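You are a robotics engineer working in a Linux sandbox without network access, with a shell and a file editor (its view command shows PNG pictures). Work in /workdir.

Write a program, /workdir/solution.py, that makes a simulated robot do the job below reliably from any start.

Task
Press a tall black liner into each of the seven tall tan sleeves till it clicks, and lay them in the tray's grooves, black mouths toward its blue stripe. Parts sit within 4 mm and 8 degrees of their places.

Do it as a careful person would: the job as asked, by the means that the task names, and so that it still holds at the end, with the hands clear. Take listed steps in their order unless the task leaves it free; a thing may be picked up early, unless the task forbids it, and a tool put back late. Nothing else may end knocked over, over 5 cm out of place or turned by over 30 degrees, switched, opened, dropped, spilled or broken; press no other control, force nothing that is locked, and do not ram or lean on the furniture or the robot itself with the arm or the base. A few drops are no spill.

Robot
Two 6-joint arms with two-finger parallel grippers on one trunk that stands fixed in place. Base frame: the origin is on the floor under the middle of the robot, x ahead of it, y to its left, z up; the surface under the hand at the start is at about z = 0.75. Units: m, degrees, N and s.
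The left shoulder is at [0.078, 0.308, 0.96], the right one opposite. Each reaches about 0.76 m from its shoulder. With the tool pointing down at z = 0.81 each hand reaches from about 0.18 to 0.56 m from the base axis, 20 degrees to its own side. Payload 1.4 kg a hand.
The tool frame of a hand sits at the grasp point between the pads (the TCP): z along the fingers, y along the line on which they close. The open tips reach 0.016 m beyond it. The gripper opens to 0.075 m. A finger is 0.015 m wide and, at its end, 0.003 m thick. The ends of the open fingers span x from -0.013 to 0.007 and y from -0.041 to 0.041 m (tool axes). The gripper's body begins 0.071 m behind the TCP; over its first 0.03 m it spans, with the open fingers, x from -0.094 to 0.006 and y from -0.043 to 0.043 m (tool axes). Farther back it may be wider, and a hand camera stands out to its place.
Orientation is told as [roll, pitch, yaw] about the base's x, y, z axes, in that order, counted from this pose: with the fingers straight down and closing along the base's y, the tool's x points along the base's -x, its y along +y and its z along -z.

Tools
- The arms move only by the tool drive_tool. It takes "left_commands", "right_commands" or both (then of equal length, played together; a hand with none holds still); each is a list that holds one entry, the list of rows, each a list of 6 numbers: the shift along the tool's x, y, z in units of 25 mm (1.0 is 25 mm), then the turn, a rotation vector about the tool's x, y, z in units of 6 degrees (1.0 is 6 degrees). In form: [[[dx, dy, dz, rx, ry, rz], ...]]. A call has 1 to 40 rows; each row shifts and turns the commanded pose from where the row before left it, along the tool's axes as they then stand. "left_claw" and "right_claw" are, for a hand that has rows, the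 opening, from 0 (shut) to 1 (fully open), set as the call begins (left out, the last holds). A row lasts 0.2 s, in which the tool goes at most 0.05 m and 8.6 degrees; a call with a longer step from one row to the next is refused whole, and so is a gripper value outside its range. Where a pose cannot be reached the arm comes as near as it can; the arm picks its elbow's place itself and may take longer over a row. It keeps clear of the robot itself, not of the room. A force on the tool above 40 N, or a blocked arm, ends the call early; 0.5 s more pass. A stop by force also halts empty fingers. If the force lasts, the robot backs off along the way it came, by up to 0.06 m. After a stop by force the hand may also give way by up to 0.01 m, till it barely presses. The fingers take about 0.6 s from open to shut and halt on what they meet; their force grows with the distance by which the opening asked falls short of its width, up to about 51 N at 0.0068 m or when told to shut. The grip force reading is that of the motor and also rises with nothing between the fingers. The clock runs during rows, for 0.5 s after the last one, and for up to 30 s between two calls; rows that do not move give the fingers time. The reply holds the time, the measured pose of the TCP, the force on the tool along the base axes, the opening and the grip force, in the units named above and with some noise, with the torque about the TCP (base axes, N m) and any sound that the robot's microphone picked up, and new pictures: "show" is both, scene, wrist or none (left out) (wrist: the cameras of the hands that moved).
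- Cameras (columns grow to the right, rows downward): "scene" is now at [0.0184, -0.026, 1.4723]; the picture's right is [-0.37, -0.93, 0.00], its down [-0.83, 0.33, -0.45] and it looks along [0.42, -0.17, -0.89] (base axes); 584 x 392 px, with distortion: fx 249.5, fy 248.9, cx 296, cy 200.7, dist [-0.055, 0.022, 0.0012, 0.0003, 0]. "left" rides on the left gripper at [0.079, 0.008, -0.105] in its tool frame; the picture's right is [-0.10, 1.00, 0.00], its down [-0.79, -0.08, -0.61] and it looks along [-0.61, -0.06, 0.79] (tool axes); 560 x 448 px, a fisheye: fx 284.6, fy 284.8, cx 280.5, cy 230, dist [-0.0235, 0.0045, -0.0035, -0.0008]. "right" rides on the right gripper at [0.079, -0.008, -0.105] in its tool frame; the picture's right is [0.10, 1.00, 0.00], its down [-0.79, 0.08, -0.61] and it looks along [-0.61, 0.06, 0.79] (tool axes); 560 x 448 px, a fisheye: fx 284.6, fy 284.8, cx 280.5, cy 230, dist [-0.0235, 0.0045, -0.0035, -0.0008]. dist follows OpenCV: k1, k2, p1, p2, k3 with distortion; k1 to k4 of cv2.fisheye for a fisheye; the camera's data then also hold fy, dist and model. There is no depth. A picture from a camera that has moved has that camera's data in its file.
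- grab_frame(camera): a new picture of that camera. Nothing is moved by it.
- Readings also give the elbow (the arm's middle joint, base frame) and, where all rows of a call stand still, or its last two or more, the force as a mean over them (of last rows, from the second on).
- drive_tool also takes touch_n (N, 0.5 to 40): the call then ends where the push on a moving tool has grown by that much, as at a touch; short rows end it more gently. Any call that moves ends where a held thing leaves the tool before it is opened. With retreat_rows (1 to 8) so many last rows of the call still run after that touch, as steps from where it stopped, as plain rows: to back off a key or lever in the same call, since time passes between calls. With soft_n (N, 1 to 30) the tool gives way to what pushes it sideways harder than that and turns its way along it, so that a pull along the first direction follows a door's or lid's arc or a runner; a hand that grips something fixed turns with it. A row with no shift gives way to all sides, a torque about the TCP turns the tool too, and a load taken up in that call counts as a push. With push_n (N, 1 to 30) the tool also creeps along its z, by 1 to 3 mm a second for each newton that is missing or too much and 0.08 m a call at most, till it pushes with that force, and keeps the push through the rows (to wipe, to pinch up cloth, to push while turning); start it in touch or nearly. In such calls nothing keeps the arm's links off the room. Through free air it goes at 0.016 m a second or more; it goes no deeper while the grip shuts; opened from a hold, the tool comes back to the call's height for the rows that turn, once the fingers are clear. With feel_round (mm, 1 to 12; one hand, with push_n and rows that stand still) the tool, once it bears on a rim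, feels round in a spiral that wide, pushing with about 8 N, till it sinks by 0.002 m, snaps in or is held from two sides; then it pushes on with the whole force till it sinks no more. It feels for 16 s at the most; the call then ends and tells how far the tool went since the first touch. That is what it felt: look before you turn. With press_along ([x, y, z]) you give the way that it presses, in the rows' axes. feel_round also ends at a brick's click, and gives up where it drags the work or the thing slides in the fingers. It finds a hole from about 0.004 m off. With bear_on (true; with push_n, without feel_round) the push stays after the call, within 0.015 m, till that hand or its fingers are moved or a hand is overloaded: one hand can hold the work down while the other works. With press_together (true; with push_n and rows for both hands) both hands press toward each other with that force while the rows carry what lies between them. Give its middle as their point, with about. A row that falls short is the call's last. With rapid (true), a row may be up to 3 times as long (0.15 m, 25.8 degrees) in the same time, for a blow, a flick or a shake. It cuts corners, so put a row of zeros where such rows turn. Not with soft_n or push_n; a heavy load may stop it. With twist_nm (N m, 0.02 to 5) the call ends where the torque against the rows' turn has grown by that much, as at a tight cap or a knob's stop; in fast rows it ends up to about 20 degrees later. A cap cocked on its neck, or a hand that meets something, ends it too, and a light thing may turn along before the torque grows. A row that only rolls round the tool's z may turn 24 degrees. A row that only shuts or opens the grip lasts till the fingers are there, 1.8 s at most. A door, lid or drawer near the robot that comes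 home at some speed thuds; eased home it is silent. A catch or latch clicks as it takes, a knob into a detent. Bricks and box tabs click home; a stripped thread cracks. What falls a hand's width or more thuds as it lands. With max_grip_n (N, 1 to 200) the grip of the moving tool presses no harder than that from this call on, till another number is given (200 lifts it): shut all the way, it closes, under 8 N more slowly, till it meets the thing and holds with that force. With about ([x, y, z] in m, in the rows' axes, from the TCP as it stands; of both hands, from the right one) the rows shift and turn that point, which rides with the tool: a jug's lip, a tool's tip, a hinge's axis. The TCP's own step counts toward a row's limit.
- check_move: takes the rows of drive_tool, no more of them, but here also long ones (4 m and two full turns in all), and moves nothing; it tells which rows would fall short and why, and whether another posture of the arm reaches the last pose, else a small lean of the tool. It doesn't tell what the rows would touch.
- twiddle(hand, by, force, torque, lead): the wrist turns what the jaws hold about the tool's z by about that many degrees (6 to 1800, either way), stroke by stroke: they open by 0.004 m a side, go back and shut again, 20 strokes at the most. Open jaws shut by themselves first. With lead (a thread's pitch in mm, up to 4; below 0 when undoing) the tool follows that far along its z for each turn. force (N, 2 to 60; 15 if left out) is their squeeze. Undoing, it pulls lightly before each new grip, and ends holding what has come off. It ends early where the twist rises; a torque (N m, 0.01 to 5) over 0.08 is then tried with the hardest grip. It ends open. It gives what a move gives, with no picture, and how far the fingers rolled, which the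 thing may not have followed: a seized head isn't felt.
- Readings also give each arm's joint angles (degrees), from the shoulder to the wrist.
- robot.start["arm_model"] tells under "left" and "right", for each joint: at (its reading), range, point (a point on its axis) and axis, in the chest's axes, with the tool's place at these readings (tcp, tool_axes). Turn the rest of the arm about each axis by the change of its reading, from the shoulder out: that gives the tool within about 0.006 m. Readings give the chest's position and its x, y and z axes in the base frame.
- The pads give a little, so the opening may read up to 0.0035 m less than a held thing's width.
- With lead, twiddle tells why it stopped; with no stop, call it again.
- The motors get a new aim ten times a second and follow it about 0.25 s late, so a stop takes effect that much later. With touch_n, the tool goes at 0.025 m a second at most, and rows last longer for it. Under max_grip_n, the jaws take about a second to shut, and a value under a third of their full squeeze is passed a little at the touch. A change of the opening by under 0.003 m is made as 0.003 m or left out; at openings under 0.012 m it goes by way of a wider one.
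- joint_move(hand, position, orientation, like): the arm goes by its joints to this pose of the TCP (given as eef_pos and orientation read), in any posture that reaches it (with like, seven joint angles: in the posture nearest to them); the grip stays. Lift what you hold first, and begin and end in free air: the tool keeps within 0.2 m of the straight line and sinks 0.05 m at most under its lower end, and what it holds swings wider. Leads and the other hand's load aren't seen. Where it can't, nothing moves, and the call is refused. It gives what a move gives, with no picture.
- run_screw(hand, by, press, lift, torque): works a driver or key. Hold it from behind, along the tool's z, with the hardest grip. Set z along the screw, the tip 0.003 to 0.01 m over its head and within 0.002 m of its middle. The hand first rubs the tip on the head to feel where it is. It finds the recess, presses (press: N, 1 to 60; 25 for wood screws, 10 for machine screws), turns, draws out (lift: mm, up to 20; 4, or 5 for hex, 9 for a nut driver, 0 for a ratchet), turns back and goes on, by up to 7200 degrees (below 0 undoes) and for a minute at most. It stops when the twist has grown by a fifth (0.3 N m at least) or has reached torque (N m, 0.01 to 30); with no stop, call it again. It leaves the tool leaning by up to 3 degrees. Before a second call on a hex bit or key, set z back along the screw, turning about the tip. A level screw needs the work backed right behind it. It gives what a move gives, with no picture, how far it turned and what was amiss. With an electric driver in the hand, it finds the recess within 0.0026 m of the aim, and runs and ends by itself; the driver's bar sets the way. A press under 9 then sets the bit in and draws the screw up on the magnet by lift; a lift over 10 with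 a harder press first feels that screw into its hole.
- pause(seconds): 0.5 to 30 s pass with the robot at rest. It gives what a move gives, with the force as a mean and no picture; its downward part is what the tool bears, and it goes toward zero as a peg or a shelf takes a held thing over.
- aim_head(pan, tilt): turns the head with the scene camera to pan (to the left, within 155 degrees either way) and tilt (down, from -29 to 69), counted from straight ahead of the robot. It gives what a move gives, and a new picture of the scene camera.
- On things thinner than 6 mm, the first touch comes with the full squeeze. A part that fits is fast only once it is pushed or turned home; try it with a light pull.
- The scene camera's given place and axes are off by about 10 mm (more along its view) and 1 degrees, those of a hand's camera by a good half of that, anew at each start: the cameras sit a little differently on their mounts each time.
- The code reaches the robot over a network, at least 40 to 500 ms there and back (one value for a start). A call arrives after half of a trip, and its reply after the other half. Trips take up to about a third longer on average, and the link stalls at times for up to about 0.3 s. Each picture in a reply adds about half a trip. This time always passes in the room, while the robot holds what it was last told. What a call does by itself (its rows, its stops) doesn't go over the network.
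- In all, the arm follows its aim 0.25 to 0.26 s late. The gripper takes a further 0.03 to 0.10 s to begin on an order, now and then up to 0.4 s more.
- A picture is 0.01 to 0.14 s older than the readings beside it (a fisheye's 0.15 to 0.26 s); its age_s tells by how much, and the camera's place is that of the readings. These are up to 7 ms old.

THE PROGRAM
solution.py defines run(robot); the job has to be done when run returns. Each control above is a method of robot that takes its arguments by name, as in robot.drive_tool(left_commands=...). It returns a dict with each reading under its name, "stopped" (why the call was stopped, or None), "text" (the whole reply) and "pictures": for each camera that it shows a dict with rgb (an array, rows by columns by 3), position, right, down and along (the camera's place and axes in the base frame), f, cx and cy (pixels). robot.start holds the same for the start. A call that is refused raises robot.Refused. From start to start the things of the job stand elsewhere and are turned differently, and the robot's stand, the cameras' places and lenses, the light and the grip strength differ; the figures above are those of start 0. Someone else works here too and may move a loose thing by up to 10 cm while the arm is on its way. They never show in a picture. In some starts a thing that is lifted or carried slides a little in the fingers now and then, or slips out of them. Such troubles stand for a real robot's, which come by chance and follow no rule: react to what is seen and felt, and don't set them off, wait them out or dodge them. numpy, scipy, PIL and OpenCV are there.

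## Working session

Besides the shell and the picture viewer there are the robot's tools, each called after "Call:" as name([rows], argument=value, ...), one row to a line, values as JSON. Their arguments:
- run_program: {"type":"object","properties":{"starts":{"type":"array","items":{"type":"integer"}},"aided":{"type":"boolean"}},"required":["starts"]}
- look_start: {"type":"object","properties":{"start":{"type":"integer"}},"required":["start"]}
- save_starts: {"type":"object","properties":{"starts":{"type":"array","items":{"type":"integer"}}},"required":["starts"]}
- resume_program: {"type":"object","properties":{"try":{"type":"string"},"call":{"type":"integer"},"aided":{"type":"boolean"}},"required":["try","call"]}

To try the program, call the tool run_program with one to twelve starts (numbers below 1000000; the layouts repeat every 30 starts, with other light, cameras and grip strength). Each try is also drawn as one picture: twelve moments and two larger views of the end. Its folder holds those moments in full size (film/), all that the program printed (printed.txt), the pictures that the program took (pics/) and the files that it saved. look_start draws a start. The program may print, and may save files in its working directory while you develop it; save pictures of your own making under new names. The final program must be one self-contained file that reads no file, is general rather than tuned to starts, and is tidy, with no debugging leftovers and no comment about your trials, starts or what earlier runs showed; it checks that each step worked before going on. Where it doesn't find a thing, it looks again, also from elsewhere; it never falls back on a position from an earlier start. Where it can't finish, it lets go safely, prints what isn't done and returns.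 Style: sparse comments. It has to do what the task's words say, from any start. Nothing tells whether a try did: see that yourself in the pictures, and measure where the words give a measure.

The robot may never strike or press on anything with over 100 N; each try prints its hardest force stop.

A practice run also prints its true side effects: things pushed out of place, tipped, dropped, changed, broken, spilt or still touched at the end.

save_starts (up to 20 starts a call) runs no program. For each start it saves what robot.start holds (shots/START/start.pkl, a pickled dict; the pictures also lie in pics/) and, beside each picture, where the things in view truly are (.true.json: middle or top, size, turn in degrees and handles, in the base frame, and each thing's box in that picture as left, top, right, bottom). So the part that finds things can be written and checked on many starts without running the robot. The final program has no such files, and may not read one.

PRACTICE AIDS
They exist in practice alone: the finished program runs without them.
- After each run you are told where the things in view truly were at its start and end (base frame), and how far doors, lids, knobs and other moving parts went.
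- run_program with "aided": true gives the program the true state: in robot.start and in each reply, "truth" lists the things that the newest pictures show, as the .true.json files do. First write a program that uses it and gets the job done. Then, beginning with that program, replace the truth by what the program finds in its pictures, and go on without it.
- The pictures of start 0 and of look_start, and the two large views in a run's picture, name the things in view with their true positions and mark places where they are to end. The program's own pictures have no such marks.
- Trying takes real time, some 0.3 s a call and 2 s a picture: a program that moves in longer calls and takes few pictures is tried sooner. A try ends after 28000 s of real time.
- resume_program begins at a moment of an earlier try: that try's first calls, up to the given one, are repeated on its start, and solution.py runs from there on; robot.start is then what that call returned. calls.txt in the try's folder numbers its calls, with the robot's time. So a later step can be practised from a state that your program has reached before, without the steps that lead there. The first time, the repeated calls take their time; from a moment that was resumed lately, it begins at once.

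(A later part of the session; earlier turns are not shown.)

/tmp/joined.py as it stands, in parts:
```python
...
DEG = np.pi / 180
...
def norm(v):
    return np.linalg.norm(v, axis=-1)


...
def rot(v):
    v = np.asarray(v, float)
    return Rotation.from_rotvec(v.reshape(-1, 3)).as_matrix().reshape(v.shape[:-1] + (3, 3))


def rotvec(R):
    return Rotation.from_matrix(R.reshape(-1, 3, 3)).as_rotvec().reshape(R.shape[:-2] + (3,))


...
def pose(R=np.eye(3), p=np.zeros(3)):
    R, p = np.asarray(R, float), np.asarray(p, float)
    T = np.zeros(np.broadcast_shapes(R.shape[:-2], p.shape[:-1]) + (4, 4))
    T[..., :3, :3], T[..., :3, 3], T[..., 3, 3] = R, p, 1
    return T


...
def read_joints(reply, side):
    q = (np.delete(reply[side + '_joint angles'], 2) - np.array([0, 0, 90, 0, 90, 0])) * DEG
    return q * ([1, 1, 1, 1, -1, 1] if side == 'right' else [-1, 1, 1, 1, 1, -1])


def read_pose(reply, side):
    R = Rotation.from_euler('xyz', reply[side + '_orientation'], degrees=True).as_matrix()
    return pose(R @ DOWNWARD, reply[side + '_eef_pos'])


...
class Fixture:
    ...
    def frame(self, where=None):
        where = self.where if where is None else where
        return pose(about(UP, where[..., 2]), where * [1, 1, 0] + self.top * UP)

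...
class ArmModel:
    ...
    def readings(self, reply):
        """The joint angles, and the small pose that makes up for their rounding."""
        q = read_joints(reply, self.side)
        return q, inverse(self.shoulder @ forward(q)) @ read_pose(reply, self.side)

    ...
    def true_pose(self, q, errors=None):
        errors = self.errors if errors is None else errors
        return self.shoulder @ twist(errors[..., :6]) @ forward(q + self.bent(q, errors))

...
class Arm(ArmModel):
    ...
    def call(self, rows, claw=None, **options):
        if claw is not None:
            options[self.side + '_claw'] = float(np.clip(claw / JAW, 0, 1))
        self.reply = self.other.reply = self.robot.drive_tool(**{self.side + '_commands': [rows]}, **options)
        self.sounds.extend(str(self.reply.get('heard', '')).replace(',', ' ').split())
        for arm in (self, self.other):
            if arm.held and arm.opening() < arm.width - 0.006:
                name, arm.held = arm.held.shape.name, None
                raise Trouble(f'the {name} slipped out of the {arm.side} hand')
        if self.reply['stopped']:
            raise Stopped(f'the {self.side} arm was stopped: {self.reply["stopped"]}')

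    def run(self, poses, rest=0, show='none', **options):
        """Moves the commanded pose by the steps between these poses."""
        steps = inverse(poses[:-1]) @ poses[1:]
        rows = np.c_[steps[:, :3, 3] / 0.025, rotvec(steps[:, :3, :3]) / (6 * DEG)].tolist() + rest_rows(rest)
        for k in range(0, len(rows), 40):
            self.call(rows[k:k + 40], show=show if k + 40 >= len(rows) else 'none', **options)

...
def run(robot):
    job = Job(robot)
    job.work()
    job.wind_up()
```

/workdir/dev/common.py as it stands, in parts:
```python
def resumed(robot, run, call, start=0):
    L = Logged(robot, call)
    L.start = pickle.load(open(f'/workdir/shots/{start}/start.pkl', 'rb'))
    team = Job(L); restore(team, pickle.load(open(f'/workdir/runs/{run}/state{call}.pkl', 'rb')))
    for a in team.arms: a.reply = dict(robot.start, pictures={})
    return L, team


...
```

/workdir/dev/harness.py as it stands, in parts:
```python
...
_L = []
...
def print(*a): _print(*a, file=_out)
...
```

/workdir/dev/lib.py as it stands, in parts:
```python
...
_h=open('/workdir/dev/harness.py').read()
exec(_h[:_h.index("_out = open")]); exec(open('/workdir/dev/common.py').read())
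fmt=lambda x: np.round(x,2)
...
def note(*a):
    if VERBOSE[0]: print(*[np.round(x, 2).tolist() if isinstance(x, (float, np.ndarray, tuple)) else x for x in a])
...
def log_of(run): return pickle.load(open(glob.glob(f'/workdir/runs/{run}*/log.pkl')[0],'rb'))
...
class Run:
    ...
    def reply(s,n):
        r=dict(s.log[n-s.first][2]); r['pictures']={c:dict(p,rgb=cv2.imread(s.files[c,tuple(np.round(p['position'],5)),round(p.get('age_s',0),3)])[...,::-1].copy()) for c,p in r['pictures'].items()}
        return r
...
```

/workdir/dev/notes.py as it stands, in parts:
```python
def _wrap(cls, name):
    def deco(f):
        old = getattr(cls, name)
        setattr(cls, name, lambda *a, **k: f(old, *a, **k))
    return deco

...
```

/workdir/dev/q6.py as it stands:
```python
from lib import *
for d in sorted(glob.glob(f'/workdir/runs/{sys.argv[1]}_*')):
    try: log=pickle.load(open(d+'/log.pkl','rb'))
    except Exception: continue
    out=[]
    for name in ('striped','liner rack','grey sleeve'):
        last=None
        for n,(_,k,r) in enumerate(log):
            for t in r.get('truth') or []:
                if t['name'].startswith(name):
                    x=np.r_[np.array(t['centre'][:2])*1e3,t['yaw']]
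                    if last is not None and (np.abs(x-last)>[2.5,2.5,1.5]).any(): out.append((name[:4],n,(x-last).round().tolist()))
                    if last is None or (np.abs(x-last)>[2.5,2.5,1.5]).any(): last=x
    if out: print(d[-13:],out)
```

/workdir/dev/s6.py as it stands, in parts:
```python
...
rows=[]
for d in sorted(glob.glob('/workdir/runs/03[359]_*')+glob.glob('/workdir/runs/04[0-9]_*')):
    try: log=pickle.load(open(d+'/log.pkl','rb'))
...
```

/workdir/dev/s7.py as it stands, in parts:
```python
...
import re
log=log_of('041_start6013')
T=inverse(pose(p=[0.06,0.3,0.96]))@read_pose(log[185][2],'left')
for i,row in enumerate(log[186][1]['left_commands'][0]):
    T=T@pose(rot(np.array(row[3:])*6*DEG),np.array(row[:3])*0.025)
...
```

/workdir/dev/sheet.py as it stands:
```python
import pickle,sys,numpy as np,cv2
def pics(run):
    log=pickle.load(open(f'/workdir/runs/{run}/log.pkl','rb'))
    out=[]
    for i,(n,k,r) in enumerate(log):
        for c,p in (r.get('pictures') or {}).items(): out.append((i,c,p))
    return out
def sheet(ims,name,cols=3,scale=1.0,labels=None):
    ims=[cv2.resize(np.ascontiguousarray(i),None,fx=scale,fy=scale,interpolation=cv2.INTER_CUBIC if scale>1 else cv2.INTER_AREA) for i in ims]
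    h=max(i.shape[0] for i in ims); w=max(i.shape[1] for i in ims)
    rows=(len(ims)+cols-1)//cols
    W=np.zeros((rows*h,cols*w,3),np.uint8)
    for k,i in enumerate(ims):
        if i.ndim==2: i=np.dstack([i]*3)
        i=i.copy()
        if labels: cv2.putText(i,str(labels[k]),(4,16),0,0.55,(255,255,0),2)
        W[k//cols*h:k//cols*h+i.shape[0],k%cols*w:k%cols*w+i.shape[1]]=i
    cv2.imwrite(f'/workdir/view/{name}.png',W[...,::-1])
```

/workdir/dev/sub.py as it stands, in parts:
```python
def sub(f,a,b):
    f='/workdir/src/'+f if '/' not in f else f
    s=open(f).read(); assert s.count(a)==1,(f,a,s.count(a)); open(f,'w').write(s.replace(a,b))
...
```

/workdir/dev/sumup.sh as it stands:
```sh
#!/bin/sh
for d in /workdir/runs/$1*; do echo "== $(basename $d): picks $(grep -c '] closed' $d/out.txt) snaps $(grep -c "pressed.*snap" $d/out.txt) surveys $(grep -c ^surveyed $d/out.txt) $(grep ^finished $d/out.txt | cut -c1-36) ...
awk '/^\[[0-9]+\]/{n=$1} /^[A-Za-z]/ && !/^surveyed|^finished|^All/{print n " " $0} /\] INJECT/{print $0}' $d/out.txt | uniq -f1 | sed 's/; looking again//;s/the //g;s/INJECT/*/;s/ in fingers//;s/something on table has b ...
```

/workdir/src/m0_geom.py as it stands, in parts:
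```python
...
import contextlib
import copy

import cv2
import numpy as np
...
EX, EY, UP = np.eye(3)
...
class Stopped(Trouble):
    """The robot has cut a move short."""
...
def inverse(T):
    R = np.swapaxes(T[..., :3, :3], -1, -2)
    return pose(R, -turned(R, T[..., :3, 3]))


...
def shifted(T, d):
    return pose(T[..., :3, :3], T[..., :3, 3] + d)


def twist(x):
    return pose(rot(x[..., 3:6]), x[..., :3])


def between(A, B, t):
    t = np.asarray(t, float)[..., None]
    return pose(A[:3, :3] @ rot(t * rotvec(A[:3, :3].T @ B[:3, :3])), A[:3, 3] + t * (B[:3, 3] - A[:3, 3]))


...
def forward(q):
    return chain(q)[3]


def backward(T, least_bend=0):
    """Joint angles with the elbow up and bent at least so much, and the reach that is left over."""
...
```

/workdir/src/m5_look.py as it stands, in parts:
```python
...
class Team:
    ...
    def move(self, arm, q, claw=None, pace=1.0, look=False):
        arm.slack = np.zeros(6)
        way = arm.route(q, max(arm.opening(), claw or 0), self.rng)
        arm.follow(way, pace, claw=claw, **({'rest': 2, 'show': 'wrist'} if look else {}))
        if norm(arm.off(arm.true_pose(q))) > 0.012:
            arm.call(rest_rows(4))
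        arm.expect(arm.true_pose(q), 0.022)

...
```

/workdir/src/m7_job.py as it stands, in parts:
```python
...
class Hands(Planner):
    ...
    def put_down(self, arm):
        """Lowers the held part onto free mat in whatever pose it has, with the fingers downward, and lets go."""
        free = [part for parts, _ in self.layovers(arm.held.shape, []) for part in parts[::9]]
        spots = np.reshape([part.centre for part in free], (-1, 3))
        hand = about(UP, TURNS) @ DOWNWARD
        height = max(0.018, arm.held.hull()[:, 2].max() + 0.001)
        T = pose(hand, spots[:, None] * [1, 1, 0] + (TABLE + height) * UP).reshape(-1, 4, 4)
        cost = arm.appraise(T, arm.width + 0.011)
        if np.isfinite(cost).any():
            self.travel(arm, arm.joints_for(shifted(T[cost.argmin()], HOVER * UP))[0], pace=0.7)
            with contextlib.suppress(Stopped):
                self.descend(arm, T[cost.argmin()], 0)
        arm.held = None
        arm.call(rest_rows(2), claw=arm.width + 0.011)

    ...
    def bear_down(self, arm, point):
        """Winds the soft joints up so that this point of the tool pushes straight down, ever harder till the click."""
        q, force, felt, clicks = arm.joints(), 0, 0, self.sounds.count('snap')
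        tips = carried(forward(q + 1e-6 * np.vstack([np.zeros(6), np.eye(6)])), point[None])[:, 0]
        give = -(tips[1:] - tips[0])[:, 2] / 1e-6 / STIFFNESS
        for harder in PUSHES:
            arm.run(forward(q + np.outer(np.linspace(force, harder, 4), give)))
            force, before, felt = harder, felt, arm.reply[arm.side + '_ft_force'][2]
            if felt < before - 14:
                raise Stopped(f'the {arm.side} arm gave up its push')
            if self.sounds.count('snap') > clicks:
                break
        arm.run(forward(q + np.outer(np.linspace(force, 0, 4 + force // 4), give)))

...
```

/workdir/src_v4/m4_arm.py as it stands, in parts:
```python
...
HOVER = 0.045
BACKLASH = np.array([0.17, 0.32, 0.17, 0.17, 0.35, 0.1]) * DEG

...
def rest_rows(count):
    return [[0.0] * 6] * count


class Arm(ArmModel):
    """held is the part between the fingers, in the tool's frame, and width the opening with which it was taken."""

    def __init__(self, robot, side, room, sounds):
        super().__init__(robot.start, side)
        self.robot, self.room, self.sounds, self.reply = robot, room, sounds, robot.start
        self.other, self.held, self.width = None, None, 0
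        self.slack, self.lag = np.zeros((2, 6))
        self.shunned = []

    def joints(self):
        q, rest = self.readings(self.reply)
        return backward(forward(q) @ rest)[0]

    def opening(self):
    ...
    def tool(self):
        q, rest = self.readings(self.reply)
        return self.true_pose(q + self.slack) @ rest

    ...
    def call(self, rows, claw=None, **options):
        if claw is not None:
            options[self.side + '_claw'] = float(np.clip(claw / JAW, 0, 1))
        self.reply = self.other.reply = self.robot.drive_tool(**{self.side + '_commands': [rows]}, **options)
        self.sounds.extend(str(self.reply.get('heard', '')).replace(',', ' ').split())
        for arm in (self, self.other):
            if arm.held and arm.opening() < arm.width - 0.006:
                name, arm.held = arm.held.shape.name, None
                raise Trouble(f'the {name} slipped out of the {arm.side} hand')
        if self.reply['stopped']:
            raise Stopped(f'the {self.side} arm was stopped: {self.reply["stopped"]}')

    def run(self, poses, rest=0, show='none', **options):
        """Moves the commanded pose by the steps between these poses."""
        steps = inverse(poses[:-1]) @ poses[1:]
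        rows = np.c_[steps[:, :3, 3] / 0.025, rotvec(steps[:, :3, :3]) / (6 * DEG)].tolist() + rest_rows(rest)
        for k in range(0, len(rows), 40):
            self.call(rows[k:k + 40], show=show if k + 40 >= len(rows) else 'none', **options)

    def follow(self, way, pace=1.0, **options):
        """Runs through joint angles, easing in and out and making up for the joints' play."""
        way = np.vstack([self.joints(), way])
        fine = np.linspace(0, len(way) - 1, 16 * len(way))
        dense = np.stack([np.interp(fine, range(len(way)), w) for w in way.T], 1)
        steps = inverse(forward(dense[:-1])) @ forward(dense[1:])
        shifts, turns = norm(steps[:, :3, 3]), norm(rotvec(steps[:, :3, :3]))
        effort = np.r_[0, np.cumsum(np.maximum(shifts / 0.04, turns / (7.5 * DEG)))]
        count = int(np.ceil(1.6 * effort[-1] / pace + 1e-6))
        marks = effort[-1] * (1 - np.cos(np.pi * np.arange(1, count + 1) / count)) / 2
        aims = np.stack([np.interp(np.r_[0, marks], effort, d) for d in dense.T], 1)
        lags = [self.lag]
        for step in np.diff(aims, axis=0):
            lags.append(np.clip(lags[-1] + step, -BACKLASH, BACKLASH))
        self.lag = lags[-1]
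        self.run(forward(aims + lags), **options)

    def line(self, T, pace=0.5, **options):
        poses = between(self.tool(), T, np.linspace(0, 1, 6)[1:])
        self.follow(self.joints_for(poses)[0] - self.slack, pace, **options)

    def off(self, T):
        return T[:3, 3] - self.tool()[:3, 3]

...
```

Call:
run_program(starts=[6013,3013,3010,4027], aided=true)

```text
start 6013: the program ran to its end; ended at 1506 s after 650 calls; force stops 0; side effects: none; picture: runs/042_start6013/film.png
truly, at the start (base frame, m): striped grooved tray middle [0.362, -0.037, 0.756], turned 92.0 degrees; tall tan sleeve middle [0.582, 0.18, 0.783], turned -93.0 degrees; tall tan sleeve middle [0.582, 0.126, 0.783], turned -93.0 degrees; tall tan sleeve middle [0.575, 0.073, 0.783], turned -93.0 degrees; tall tan sleeve middle [0.575, 0.019, 0.783], turned -93.0 degrees; tall tan sleeve middle [0.498, 0.024, 0.783], turned -93.0 degrees; tall tan sleeve middle [0.51, 0.167, 0.766], turned -84.0 degrees; tall tan sleeve middle [0.506, 0.103, 0.766], turned -99.0 degrees; tall black liner middle [0.639, -0.378, 0.761], turned 174.0 degrees; tall black liner middle [0.431, -0.39, 0.761], turned 0.0 degrees; tall black liner middle [0.461, -0.467, 0.761], turned -162.0 degrees; tall black liner middle [0.661, -0.086, 0.761], turned -20.0 degrees; tall black liner middle [0.478, -0.195, 0.76], turned -13.0 degrees; tall black liner middle [0.667, -0.242, 0.761], turned -80.0 degrees; tall black liner middle [0.391, -0.292, 0.761], turned 14.0 degrees; liner rack middle [0.54, -0.275, 0.758], turned -90.0 degrees
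truly, at the end (base frame, m): striped grooved tray middle [0.361, -0.037, 0.756], turned 92.0 degrees; tall tan sleeve middle [0.363, -0.08, 0.766], turned -88.0 degrees; tall tan sleeve middle [0.36, -0.037, 0.766], turned -89.0 degrees; tall tan sleeve middle [0.36, 0.007, 0.766], turned -88.0 degrees; tall tan sleeve middle [0.364, -0.124, 0.766], turned 92.0 degrees; tall tan sleeve middle [0.355, 0.095, 0.766], turned -88.0 degrees; tall tan sleeve middle [0.366, -0.169, 0.766], turned 87.0 degrees; tall tan sleeve middle [0.356, 0.051, 0.766], turned 92.0 degrees; tall black liner middle [0.369, -0.124, 0.766], turned 92.0 degrees; tall black liner middle [0.36, 0.095, 0.766], turned -88.0 degrees; tall black liner middle [0.364, 0.007, 0.766], turned -88.0 degrees; tall black liner middle [0.365, -0.036, 0.766], turned -88.0 degrees; tall black liner middle [0.367, -0.08, 0.766], turned 92.0 degrees; tall black liner middle [0.36, 0.051, 0.766], turned -88.0 degrees; green hose plug middle [0.335, -0.524, 0.756], turned -178.0 degrees; black hose plug middle [0.438, -0.524, 0.756], turned -178.0 degrees

start 3013: the program ran to its end; ended at 1340 s after 614 calls; force stops 0; side effects: none; picture: runs/042_start3013/film.png
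truly, at the start (base frame, m): striped grooved tray middle [0.362, -0.037, 0.756], turned 92.0 degrees; tall tan sleeve middle [0.582, 0.18, 0.783], turned -93.0 degrees; tall tan sleeve middle [0.582, 0.126, 0.783], turned -93.0 degrees; tall tan sleeve middle [0.575, 0.073, 0.783], turned -93.0 degrees; tall tan sleeve middle [0.575, 0.019, 0.783], turned -93.0 degrees; tall tan sleeve middle [0.498, 0.024, 0.783], turned -93.0 degrees; tall tan sleeve middle [0.51, 0.167, 0.766], turned -84.0 degrees; tall tan sleeve middle [0.506, 0.103, 0.766], turned -99.0 degrees; tall black liner middle [0.639, -0.378, 0.761], turned 174.0 degrees; tall black liner middle [0.431, -0.39, 0.761], turned 0.0 degrees; tall black liner middle [0.461, -0.467, 0.761], turned -162.0 degrees; tall black liner middle [0.661, -0.086, 0.761], turned -20.0 degrees; tall black liner middle [0.478, -0.195, 0.76], turned -13.0 degrees; tall black liner middle [0.667, -0.242, 0.761], turned -80.0 degrees; tall black liner middle [0.391, -0.292, 0.761], turned 14.0 degrees; silver punch plate middle [0.52, 0.622, 0.772], turned -90.0 degrees
truly, at the end (base frame, m): striped grooved tray middle [0.361, -0.037, 0.756], turned 92.0 degrees; tall tan sleeve middle [0.36, -0.037, 0.766], turned -88.0 degrees; tall tan sleeve middle [0.358, 0.007, 0.766], turned -89.0 degrees; tall tan sleeve middle [0.363, -0.081, 0.766], turned -88.0 degrees; tall tan sleeve middle [0.363, -0.125, 0.766], turned -94.0 degrees; tall tan sleeve middle [0.355, 0.094, 0.766], turned -88.0 degrees; tall tan sleeve middle [0.366, -0.169, 0.766], turned -88.0 degrees; tall tan sleeve middle [0.357, 0.05, 0.766], turned 92.0 degrees; tall black liner middle [0.368, -0.125, 0.766], turned 92.0 degrees; tall black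 liner middle [0.362, 0.051, 0.766], turned -88.0 degrees; tall black liner middle [0.37, -0.169, 0.766], turned 92.0 degrees; tall black liner middle [0.367, -0.081, 0.766], turned 92.0 degrees; tall black liner middle [0.362, 0.007, 0.766], turned 92.0 degrees; tall black liner middle [0.365, -0.036, 0.766], turned 92.0 degrees; tall black liner middle [0.36, 0.095, 0.766], turned -88.0 degrees; green hose plug middle [0.335, -0.524, 0.756], turned -178.0 degrees

start 3010: the program ran to its end; ended at 1403 s after 612 calls; force stops 0; side effects: none; picture: runs/042_start3010/film.png
truly, at the start (base frame, m): striped grooved tray middle [0.341, 0.05, 0.756], turned -85.0 degrees; tall tan sleeve middle [0.566, 0.245, 0.783], turned -83.0 degrees; tall tan sleeve middle [0.576, 0.191, 0.783], turned -83.0 degrees; tall tan sleeve middle [0.51, 0.076, 0.783], turned -83.0 degrees; tall tan sleeve middle [0.497, 0.219, 0.766], turned -74.0 degrees; tall tan sleeve middle [0.505, 0.155, 0.766], turned -89.0 degrees; tall black liner middle [0.656, -0.095, 0.761], turned -79.0 degrees; tall black liner middle [0.441, -0.228, 0.761], turned 132.0 degrees; tall black liner middle [0.554, -0.381, 0.761], turned -13.0 degrees; tall black liner middle [0.625, -0.016, 0.761], turned 36.0 degrees; tall black liner middle [0.639, -0.181, 0.761], turned 63.0 degrees; tall black liner middle [0.649, -0.295, 0.761], turned -101.0 degrees; tall black liner middle [0.417, -0.334, 0.761], turned -132.0 degrees; liner rack middle [0.54, -0.225, 0.758], turned -90.0 degrees; silver punch plate middle [0.52, 0.672, 0.772], turned -90.0 degrees; green hose plug middle [0.335, -0.474, 0.756], turned -178.0 degrees
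truly, at the end (base frame, m): striped grooved tray middle [0.342, 0.05, 0.756], turned -85.0 degrees; tall tan sleeve middle [0.349, -0.038, 0.766], turned -85.0 degrees; tall tan sleeve middle [0.344, 0.006, 0.766], turned -85.0 degrees; tall tan sleeve middle [0.341, 0.05, 0.766], turned 95.0 degrees; tall tan sleeve middle [0.33, 0.181, 0.766], turned 95.0 degrees; tall tan sleeve middle [0.353, -0.081, 0.766], turned 95.0 degrees; tall tan sleeve middle [0.34, 0.094, 0.766], turned -86.0 degrees; tall tan sleeve middle [0.334, 0.137, 0.766], turned -85.0 degrees; tall black liner middle [0.336, 0.094, 0.766], turned -86.0 degrees; tall black liner middle [0.33, 0.137, 0.766], turned -85.0 degrees; tall black liner middle [0.348, -0.082, 0.766], turned 95.0 degrees; tall black liner middle [0.345, -0.038, 0.766], turned -85.0 degrees; tall black liner middle [0.34, 0.005, 0.766], turned -85.0 degrees; tall black liner middle [0.326, 0.18, 0.766], turned -85.0 degrees; tall black liner middle [0.337, 0.049, 0.766], turned 95.0 degrees; green hose plug middle [0.335, -0.474, 0.756], turned -178.0 degrees

start 4027: the program ran to its end; ended at 1790 s after 722 calls; force stops 0; side effects: none; picture: runs/042_start4027/film.png
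truly, at the start (base frame, m): striped grooved tray middle [0.203, -0.029, 0.756], turned -83.0 degrees; tall tan sleeve middle [0.435, 0.263, 0.783], turned -88.0 degrees; tall tan sleeve middle [0.44, 0.209, 0.783], turned -88.0 degrees; tall tan sleeve middle [0.437, 0.155, 0.783], turned -88.0 degrees; tall tan sleeve middle [0.441, 0.101, 0.783], turned -88.0 degrees; tall tan sleeve middle [0.363, 0.1, 0.783], turned -88.0 degrees; tall tan sleeve middle [0.364, 0.244, 0.766], turned -79.0 degrees; tall tan sleeve middle [0.366, 0.179, 0.766], turned -94.0 degrees; tall black liner middle [0.297, -0.256, 0.761], turned -92.0 degrees; tall black liner middle [0.421, -0.019, 0.761], turned -101.0 degrees; tall black liner middle [0.312, -0.013, 0.761], turned -167.0 degrees; tall black liner middle [0.457, -0.099, 0.761], turned 96.0 degrees; tall black liner middle [0.488, -0.042, 0.761], turned -38.0 degrees; tall black liner middle [0.518, -0.124, 0.761], turned -156.0 degrees; tall black liner middle [0.434, -0.363, 0.761], turned -25.0 degrees; grey sleeve tray middle [0.391, 0.181, 0.758], turned -88.0 degrees
truly, at the end (base frame, m): striped grooved tray middle [0.202, -0.025, 0.756], turned -83.0 degrees; tall tan sleeve middle [0.206, -0.069, 0.766], turned 97.0 degrees; tall tan sleeve middle [0.22, -0.155, 0.766], turned -85.0 degrees; tall tan sleeve middle [0.214, -0.112, 0.766], turned -83.0 degrees; tall tan sleeve middle [0.197, 0.018, 0.766], turned -83.0 degrees; tall tan sleeve middle [0.202, -0.025, 0.766], turned -83.0 degrees; tall tan sleeve middle [0.185, 0.106, 0.766], turned -83.0 degrees; tall tan sleeve middle [0.191, 0.062, 0.766], turned -83.0 degrees; tall black liner middle [0.209, -0.112, 0.766], turned 97.0 degrees; tall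 black liner middle [0.215, -0.156, 0.766], turned 97.0 degrees; black hose plug middle [0.288, -0.424, 0.756], turned -178.0 degrees; green hose plug middle [0.185, -0.424, 0.756], turned -178.0 degrees; yellow hose plug middle [0.378, -0.459, 0.756], turned -178.0 degrees; blue hose plug middle [0.332, -0.579, 0.756], turned -178.0 degrees; grey sleeve tray middle [0.391, 0.181, 0.758], turned -88.0 degrees; liner rack middle [0.39, -0.175, 0.758], turned -90.0 degrees
```

```bash
cd /workdir; cp /tmp/solution_040.py solution.py; cd dev; sh sumup.sh 042; OMP_NUM_THREADS=1 python q6.py 042; grep -h "] near\|] arrived" ../runs/042*/out.txt | tr '\n' ';'; sed -i "s#glob.glob('/workdir/runs/03\[359\]_\*')+glob.glob('/workdir/runs/04\[0-9\]_\*')#glob.glob('/workdir/runs/042_*')#" s7.py; OMP_NUM_THREADS=1 python s7.py | sed -n '/rolled/,$p' | head -8
```

```text
== 042_start3010: picks 26 snaps 6 surveys 1 finished 7 calls 612 clock 1403.2 cp
[144] right arm was stopped: stopped in row 1 (right hand): ;
== 042_start3013: picks 27 snaps 7 surveys 2 finished 7 calls 614 clock 1340.4 cp
[522] MOVED;[532] liner slid;
== 042_start4027: picks 33 snaps 7 surveys 1 finished 7 calls 722 clock 1789.6 cp
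[285] sleeve slid;
== 042_start6013: picks 29 snaps 7 surveys 2 finished 7 calls 650 clock 1505.7 cp
[544] MOVED;[554] liner slid;
042_start3013 [('stri', 162, [-1.0, 4.0, 1.0]), ('stri', 246, [0.0, -3.0, -1.0]), ('line', 521, [4.0, -2.0, -2.0])]
042_start4027 [('stri', 274, [0.0, 3.0, 0.0])]
042_start6013 [('stri', 90, [0.0, 3.0, 0.0]), ('stri', 514, [-1.0, -3.0, 0.0]), ('line', 542, [3.0, 0.0, -1.0]), ('line', 543, [3.0, 0.0, -1.0])]
[93] arrived [-1.27, -0.57, -13.33];[159] near [-2.05, 2.49, -3.74];[166] arrived [-2.15, 0.27, -17.03];[600] near [-2.27, -2.18, -3.31];[161] arrived [1.04, -1.85, -17.55];[351] near [-2.31, -0.94, -4.7];rolled
[ 3.2  1.7  2.2 34.2  2.7  2.9] ('start3013', 520)
[ 2.2 -1.  -2.3 33.8  2.2  5.4] ('start6013', 542)
[ 5.1  3.8  1.3 25.3  2.4  2.1] ('start3010', 539)
[ 1.3  0.4 -1.4 24.3  1.6  1.5] ('start6013', 454)
[ 3.9  2.4  0.6 24.1  1.2  0.7] ('start3013', 439)
[ 1.3  0.4  0.  15.7  3.5  2.4] ('start3010', 439)
[ 2.9  2.7  1.3 11.1  1.1  1.5] ('start3010', 250)
```

```bash
cd /workdir/dev; grep -H "] arrived" ../runs/042*/out.txt | cut -c9-80; OMP_NUM_THREADS=1 python - <<'E'
from lib import *
import re
def show(run,ns):
    log=log_of(run)
    for n in ns:
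        name,k,r=log[n]
        side='left' if 'left_commands' in k else 'right'
        rows=np.array(k[side+'_commands'][0])
        T=read_pose(log[n-1][2],side)
        for row in rows: T=T@pose(rot(row[3:]*6*DEG),row[:3]*0.025)
        t=r['text']; extra=[l for l in t.split('\n') if not re.match(r'(left_|right_|clock|chest|head|left joints|right joints)',l)]
        print(run[-4:],n,side,len(rows),'clock',r['clock'],(read_joints(r,side)/DEG).round(1),'miss',((T[:3,3]-r[side+'_eef_pos'])*1e3).round(1),str(extra)[:260])
show('041_start6013',(185,186,187))
for d in sorted(glob.glob('/workdir/runs/042_*')):
    for l in open(d+'/out.txt'):
        if '] arrived' in l:
            n=int(l[1:l.index(']')]); show(d.split('/')[-1],(n-2,n-1,n))
E
```

```text
042_start3013/out.txt:[93] arrived [-1.27, -0.57, -13.33]
042_start3013/out.txt:[166] arrived [-2.15, 0.27, -17.03]
042_start6013/out.txt:[161] arrived [1.04, -1.85, -17.55]
6013 185 left 4 clock 485.0 [-28.9  65.6 -40.   80.3 -21.5 -26.2] miss [-10.9   5.5   7.1] []
6013 186 left 20 clock 491.6 [22.2 -7.6 -2.  86.   3.5 -1.8] miss [ -2.3   3.5 -28.1] []
6013 187 left 2 clock 492.9 [ 25.2 -11.7   7.9  77.8  -0.5  -0.1] miss [-1.  -2.1  0.1] []
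3013 91 left 4 clock 244.8 [-25.6  61.9 -32.2  81.4 -14.3 -25.3] miss [-5.9  3.4  4.6] []
3013 92 left 18 clock 250.9 [23.7 -9.5  2.8 82.2  1.7 -0.9] miss [ -3.1   1.4 -14.1] []
3013 93 left 4 clock 252.3 [23.8 -9.6  2.9 82.   1.6 -0.8] miss [ 0.4 -0.5  0.2] []
3013 164 left 4 clock 400.8 [-28.1  64.5 -38.1  80.5 -21.6 -25.9] miss [-8.1  3.5  4.1] []
3013 165 left 20 clock 407.2 [22.9 -9.1  1.6 83.1  2.4 -1.5] miss [ -2.3   2.7 -17.4] []
3013 166 left 4 clock 408.6 [23.1 -9.1  1.6 83.1  2.4 -1.4] miss [ 0.2 -0.5  0.1] []
6013 159 left 4 clock 438.5 [-28.   64.6 -38.3  80.5 -21.5 -25.6] miss [-6.6  5.2  4.6] []
6013 160 left 20 clock 444.9 [24.1 -9.5  1.9 83.   1.8 -0.2] miss [  0.6  -0.  -18.5] []
6013 161 left 4 clock 446.4 [24.1 -9.5  1.9 83.   1.8 -0.2] miss [0.1 0.  0.1] []
```

```bash
cd /workdir/dev; cat > s8.py <<'E'
from lib import *
allv=[]
for d in sorted(glob.glob('/workdir/runs/04[12]_*')+glob.glob('/workdir/runs/039_*')):
    log=pickle.load(open(d+'/log.pkl','rb'))
    C={s:read_pose(log[0][2],s) for s in ('left','right')}; out=[]
    for n,(name,k,r) in enumerate(log[1:],1):
        for s in C:
            if s+'_commands' in k:
                for row in np.array(k[s+'_commands'][0]): C[s]=C[s]@pose(rot(row[3:]*6*DEG),row[:3]*0.025)
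                M=read_pose(r,s)
                if r['stopped']: C[s]=M
                out.append((n,norm(C[s][:3,3]-M[:3,3])*1e3,norm(rotvec(C[s][:3,:3].T@M[:3,:3]))/DEG,r[s+'_ft_force'][2]))
    a=np.array(out); allv.append(a)
    print(d[-13:],'mm',np.percentile(a[:,1],[50,90,99]).round(1),'deg',np.percentile(a[:,2],[50,90,99]).round(1),'last',a[-1,1:3].round(1))
    if d.endswith('041_start6013'): print(a[((a[:,0]>180)&(a[:,0]<189))|((a[:,0]>560)&(a[:,0]<571))].round(1).tolist())
E
OMP_NUM_THREADS=1 python s8.py
```

```text
039_start4027 mm [ 3.3  6.5 72.8] deg [ 0.5  0.8 11.4] last [1.8 0.4]
039_start5007 mm [ 2.8  6.9 76.4] deg [ 0.5  0.9 12.1] last [2.2 0.3]
039_start5009 mm [ 3.   6.3 62.8] deg [0.5 0.8 9.1] last [3.7 0.3]
039_start5011 mm [ 3.1  6.6 72.6] deg [ 0.5  0.9 11.4] last [2.6 0.4]
039_start5012 mm [ 3.9  7.2 85.9] deg [ 0.5  0.9 12.6] last [0.4 0.7]
039_start5032 mm [ 3.5  7.  77.1] deg [ 0.5  0.9 11.1] last [0.6 0.3]
041_start6001 mm [ 3.8  7.  66.4] deg [ 0.5  0.9 10.5] last [3.3 0.6]
041_start6011 mm [ 3.2  7.  81. ] deg [ 0.5  0.9 12.2] last [3.5 0.2]
041_start6013 mm [  4.1  12.  103.7] deg [ 0.5  2.1 14.7] last [4.5 0.6]
[[181.0, 2.5, 0.5, 1.4], [182.0, 3.7, 0.4, 0.1], [183.0, 4.5, 0.4, 2.1], [184.0, 4.6, 0.2, -0.7], [185.0, 15.8, 3.1, -1.4], [186.0, 3.2, 0.5, 1.5], [187.0, 2.2, 0.5, 3.3], [188.0, 2.1, 0.5, -1.8], [561.0, 12.6, 2.5, -1.2], [562.0, 10.2, 1.9, -1.5], [563.0, 7.1, 1.5, 2.4], [564.0, 7.9, 1.2, 9.3], [565.0, 19.0, 2.8, 12.2], [566.0, 42.7, 8.3, 8.6], [567.0, 74.6, 14.6, 10.0], [568.0, 8.2, 2.1, -0.2], [569.0, 7.1, 1.9, -1.8], [570.0, 7.7, 1.7, 0.8]]
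041_start6015 mm [ 3.9  6.8 80.9] deg [ 0.5  0.9 11. ] last [3.8 0.3]
042_start3010 mm [  6.8  17.2 109.5] deg [ 1.1  2.  14.9] last [3.5 0.2]
042_start3013 mm [ 4.9  9.5 85.3] deg [ 0.5  1.  11.8] last [1.8 0.4]
042_start4027 mm [ 4.   7.2 71.9] deg [ 0.5  0.9 10.7] last [4.8 0.6]
042_start6013 mm [ 4.9  8.7 98.2] deg [ 0.6  1.  13. ] last [2.2 0.2]
```

```bash
cd /workdir/dev; cat > _e.py <<'E'
from sub import *
sub('m5_look.py','''        if norm(arm.off(arm.true_pose(q))) > 0.012:
            arm.call(rest_rows(4))
''','')
sub('m5_look.py','''        arm.slack = np.zeros(6)
        way =''','''        arm.relax()
        arm.slack = np.zeros(6)
        way =''')
sub('m4_arm.py','''BACKLASH =''','''ROW = np.repeat([0.025, 6 * DEG], 3)
BACKLASH =''')
sub('m4_arm.py','''    """held is the part between the fingers, in the tool's frame, and width the opening with which it was taken."""''',
'''    """held is the part between the fingers, in the tool's frame, and width the opening with which it was taken;
    aim is the commanded pose, in the shoulder's frame."""''')
sub('m4_arm.py','''        self.shunned = []

''','''        self.shunned, self.aim = [], self.read()

''')
sub('m4_arm.py','''    def joints(self):
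        q, rest = self.readings(self.reply)
        return backward(forward(q) @ rest)[0]
''','''    def read(self):
        q, rest = self.readings(self.reply)
        return forward(q) @ rest

    def joints(self):
        return backward(self.read())[0]
''')
sub('m4_arm.py','''        self.sounds.extend(str(self.reply.get('heard', '')).replace(',', ' ').split())
''','''        self.sounds.extend(str(self.reply.get('heard', '')).replace(',', ' ').split())
        self.aim = self.read() if self.reply['stopped'] else functools.reduce(np.matmul, twist(rows * ROW), self.aim)
''')
sub('m4_arm.py','''        rows = np.c_[steps[:, :3, 3] / 0.025, rotvec(steps[:, :3, :3]) / (6 * DEG)].tolist() + rest_rows(rest)
''','''        rows = (np.c_[steps[:, :3, 3], rotvec(steps[:, :3, :3])] / ROW).tolist() + rest_rows(rest)
''')
sub('m4_arm.py','''    def follow(self, way''','''    def relax(self):
        """Takes the commanded pose back to where the tool is, if the arm has been held up."""
        gap = inverse(self.aim) @ self.read()
        size = max(norm(gap[:3, 3]) / 0.012, norm(rotvec(gap[:3, :3])) / (2 * DEG))
        if size > 1:
            self.run(between(self.aim, self.read(), np.linspace(0, 1, int(size) + 2)))
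        self.aim = self.read()

    def follow(self, way''')
sub('m0_geom.py','import copy\n','import copy\nimport functools\n')
sub('m7_job.py','''                raise Stopped(f'the {arm.side} arm gave up its push')''','''                arm.aim = arm.read()
                raise Stopped(f'the {arm.side} arm gave up its push')''')
sub('m7_job.py','''                with contextlib.suppress(Stopped):
                    arm.line(shifted(arm.tool(), 0.04 * UP), 0.4)''','''                with contextlib.suppress(Stopped):
                    arm.relax()
                    arm.line(shifted(arm.tool(), 0.04 * UP), 0.4)''')
open('/workdir/dev/notes.py','a').write('''
@_wrap(Arm, 'relax')
def _(old, self):
    n, g, before = _L[0].n, inverse(self.aim) @ self.read(), self.tool()
    old(self)
    if _L[0].n > n: note('relaxed', self.side, float(norm(g[:3, 3]) * 1e3), float(norm(rotvec(g[:3, :3])) / DEG), 'moved', (self.tool() - before)[:3, 3] * 1e3, 'z', float(before[2, 3]))
''')
sub('/workdir/dev/common.py',"a.reply = dict(robot.start, pictures={})","a.reply = dict(robot.start, pictures={}); a.aim = a.read()")
E
python _e.py; cd ..; awk 'length>120' src/m*.py; grep -l "gave up" runs/*/out.txt runs/*/printed.txt 2>/dev/null | head; cd dev; OMP_NUM_THREADS=1 python - <<'E'
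from lib import *
# how often would relax fire on the logged runs, judged at each long move
for d in sorted(glob.glob('/workdir/runs/04[12]_*')+glob.glob('/workdir/runs/039_*')):
    log=pickle.load(open(d+'/log.pkl','rb'))
    C={s:read_pose(log[0][2],s) for s in ('left','right')}; out=[]; sizes=[]
    for n,(name,k,r) in enumerate(log[1:],1):
        for s in C:
            if s+'_commands' in k:
                rows=k[s+'_commands'][0]
                if len(rows)>8 and norm(np.array(rows)[:,:3]).sum()>3:
                    M=read_pose(log[n-1][2],s); g=inverse(C[s])@M; size=max(norm(g[:3,3])/.012,norm(rotvec(g[:3,:3]))/(2*DEG)); sizes.append(size)
                    if size>1: out.append((n,round(size,1)))
                    C[s]=M
                C[s]=read_pose(r,s) if r['stopped'] else functools.reduce(np.matmul,twist(rows*ROW),C[s])
    print(d[-13:],len(sizes),np.percentile(sizes,[50,90]).round(2),out)
E
```

```text
039_start4027 129 [0.31 0.48] [(271, np.float64(8.4)), (273, np.float64(8.1))]
039_start5007 88 [0.28 0.56] [(73, np.float64(6.9)), (75, np.float64(6.6)), (223, np.float64(7.1)), (225, np.float64(7.0)), (382, np.float64(7.4)), (384, np.float64(7.2))]
039_start5009 111 [0.29 0.48] []
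039_start5011 109 [0.35 0.59] [(429, np.float64(7.1)), (431, np.float64(6.8)), (619, np.float64(6.6)), (621, np.float64(6.5))]
039_start5012 127 [0.32 0.6 ] [(252, np.float64(8.4)), (254, np.float64(8.8)), (341, np.float64(8.1)), (343, np.float64(8.2)), (447, np.float64(8.4)), (449, np.float64(8.2))]
039_start5032 122 [0.35 0.62] [(155, np.float64(9.5)), (157, np.float64(9.7))]
041_start6001 112 [0.35 0.53] [(345, np.float64(6.7)), (347, np.float64(6.6))]
041_start6011 101 [0.36 0.67] [(252, np.float64(7.5)), (254, np.float64(7.4)), (341, np.float64(7.5)), (343, np.float64(7.4)), (431, np.float64(7.7)), (433, np.float64(7.6)), (554, np.float64(7.8)), (556, np.float64(7.9))]
041_start6013 117 [0.34 0.62] [(186, np.float64(2.0)), (192, np.float64(2.3)), (527, np.float64(1.7))]
041_start6015 125 [0.34 0.62] [(479, np.float64(9.1)), (481, np.float64(8.8))]
042_start3010 101 [0.33 0.58] [(156, np.float64(11.8))]
042_start3013 99 [0.33 0.57] [(72, np.float64(9.6)), (74, np.float64(9.2)), (92, np.float64(1.1)), (146, np.float64(1.1)), (165, np.float64(1.4)), (413, np.float64(1.5))]
042_start4027 123 [0.32 0.57] [(242, np.float64(7.9)), (244, np.float64(7.8))]
042_start6013 104 [0.34 0.78] [(160, np.float64(1.4)), (396, np.float64(1.5)), (499, np.float64(9.7)), (501, np.float64(9.7))]
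```

```bash
cd /workdir && cmp solution.py /tmp/solution_040.py && echo same && wc -l solution.py src/m*.py && cat src/m*.py > /tmp/new.py && diff /tmp/solution_040.py /tmp/new.py; cat mk.sh; ls runs | tail -20
```

```text
same
  1969 solution.py
   157 src/m0_geom.py
   453 src/m1_view.py
   223 src/m2_parts.py
   250 src/m3_room.py
   222 src/m4_arm.py
   132 src/m5_look.py
   177 src/m6_hand.py
   379 src/m7_job.py
  3962 total
7a8
> import functools
1088a1090
> ROW = np.repeat([0.025, 6 * DEG], 3)
1114c1116,1117
<     """held is the part between the fingers, in the tool's frame, and width the opening with which it was taken."""
---
>     """held is the part between the fingers, in the tool's frame, and width the opening with which it was taken;
>     aim is the commanded pose, in the shoulder's frame."""
1121c1124
<         self.shunned = []
---
>         self.shunned, self.aim = [], self.read()
1123c1126
<     def joints(self):
---
>     def read(self):
1125c1128,1131
<         return backward(forward(q) @ rest)[0]
---
>         return forward(q) @ rest
> 
>     def joints(self):
>         return backward(self.read())[0]
1206a1213
>         self.aim = self.read() if self.reply['stopped'] else functools.reduce(np.matmul, twist(rows * ROW), self.aim)
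1217c1224
<         rows = np.c_[steps[:, :3, 3] / 0.025, rotvec(steps[:, :3, :3]) / (6 * DEG)].tolist() + rest_rows(rest)
---
>         rows = (np.c_[steps[:, :3, 3], rotvec(steps[:, :3, :3])] / ROW).tolist() + rest_rows(rest)
1220a1228,1235
>     def relax(self):
>         """Takes the commanded pose back to where the tool is, if the arm has been held up."""
>         gap = inverse(self.aim) @ self.read()
>         size = max(norm(gap[:3, 3]) / 0.012, norm(rotvec(gap[:3, :3])) / (2 * DEG))
>         if size > 1:
>             self.run(between(self.aim, self.read(), np.linspace(0, 1, int(size) + 2)))
>         self.aim = self.read()
> 
1309a1325
>         arm.relax()
1488a1505,1509
> def backed(T, distance):
>     """A tool pose drawn back as steeply upward as the plane of the fingers allows."""
>     return shifted(T, distance * unit(UP - T[2, 1] * T[:3, 1]))
> 
> 
1673,1675c1694,1697
<             arm.line(shifted(T, height * UP), 0.3)
<         arm.settle(shifted(T, 0.003 * UP), 0.0012)
<         arm.line(shifted(T, -below * UP), 0.2)
---
>             arm.line(backed(T, height), 0.3)
>         arm.expect(backed(T, 0.004), 0.009)
>         arm.settle(backed(T, 0.003), 0.0012)
>         arm.line(backed(T, -below), 0.2)
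1692c1714
<         over = shifted(T, 0.03 * UP)
---
>         over = shifted(backed(T, 0.012), 0.018 * UP)
1786a1809
>                 arm.aim = arm.read()
1923a1947
>                     arm.relax()
#!/bin/sh
cd /workdir; cat src/m*.py dev/harness.py dev/notes.py dev/common.py dev/$1.py > solution.py
echo "RESUME, UNSURE = ('$2', ${3:-0}, ${4:-0}), ${5:-0}" >> solution.py
python -m py_compile solution.py
040_start6001
040_start6002
040_start6004
040_start6009
040_start6010
040_start6011
040_start6013
040_start6015
040_start6018
040_start6020
040_start6021
040_start6022
041_start6001
041_start6011
041_start6013
041_start6015
042_start3010
042_start3013
042_start4027
042_start6013
```

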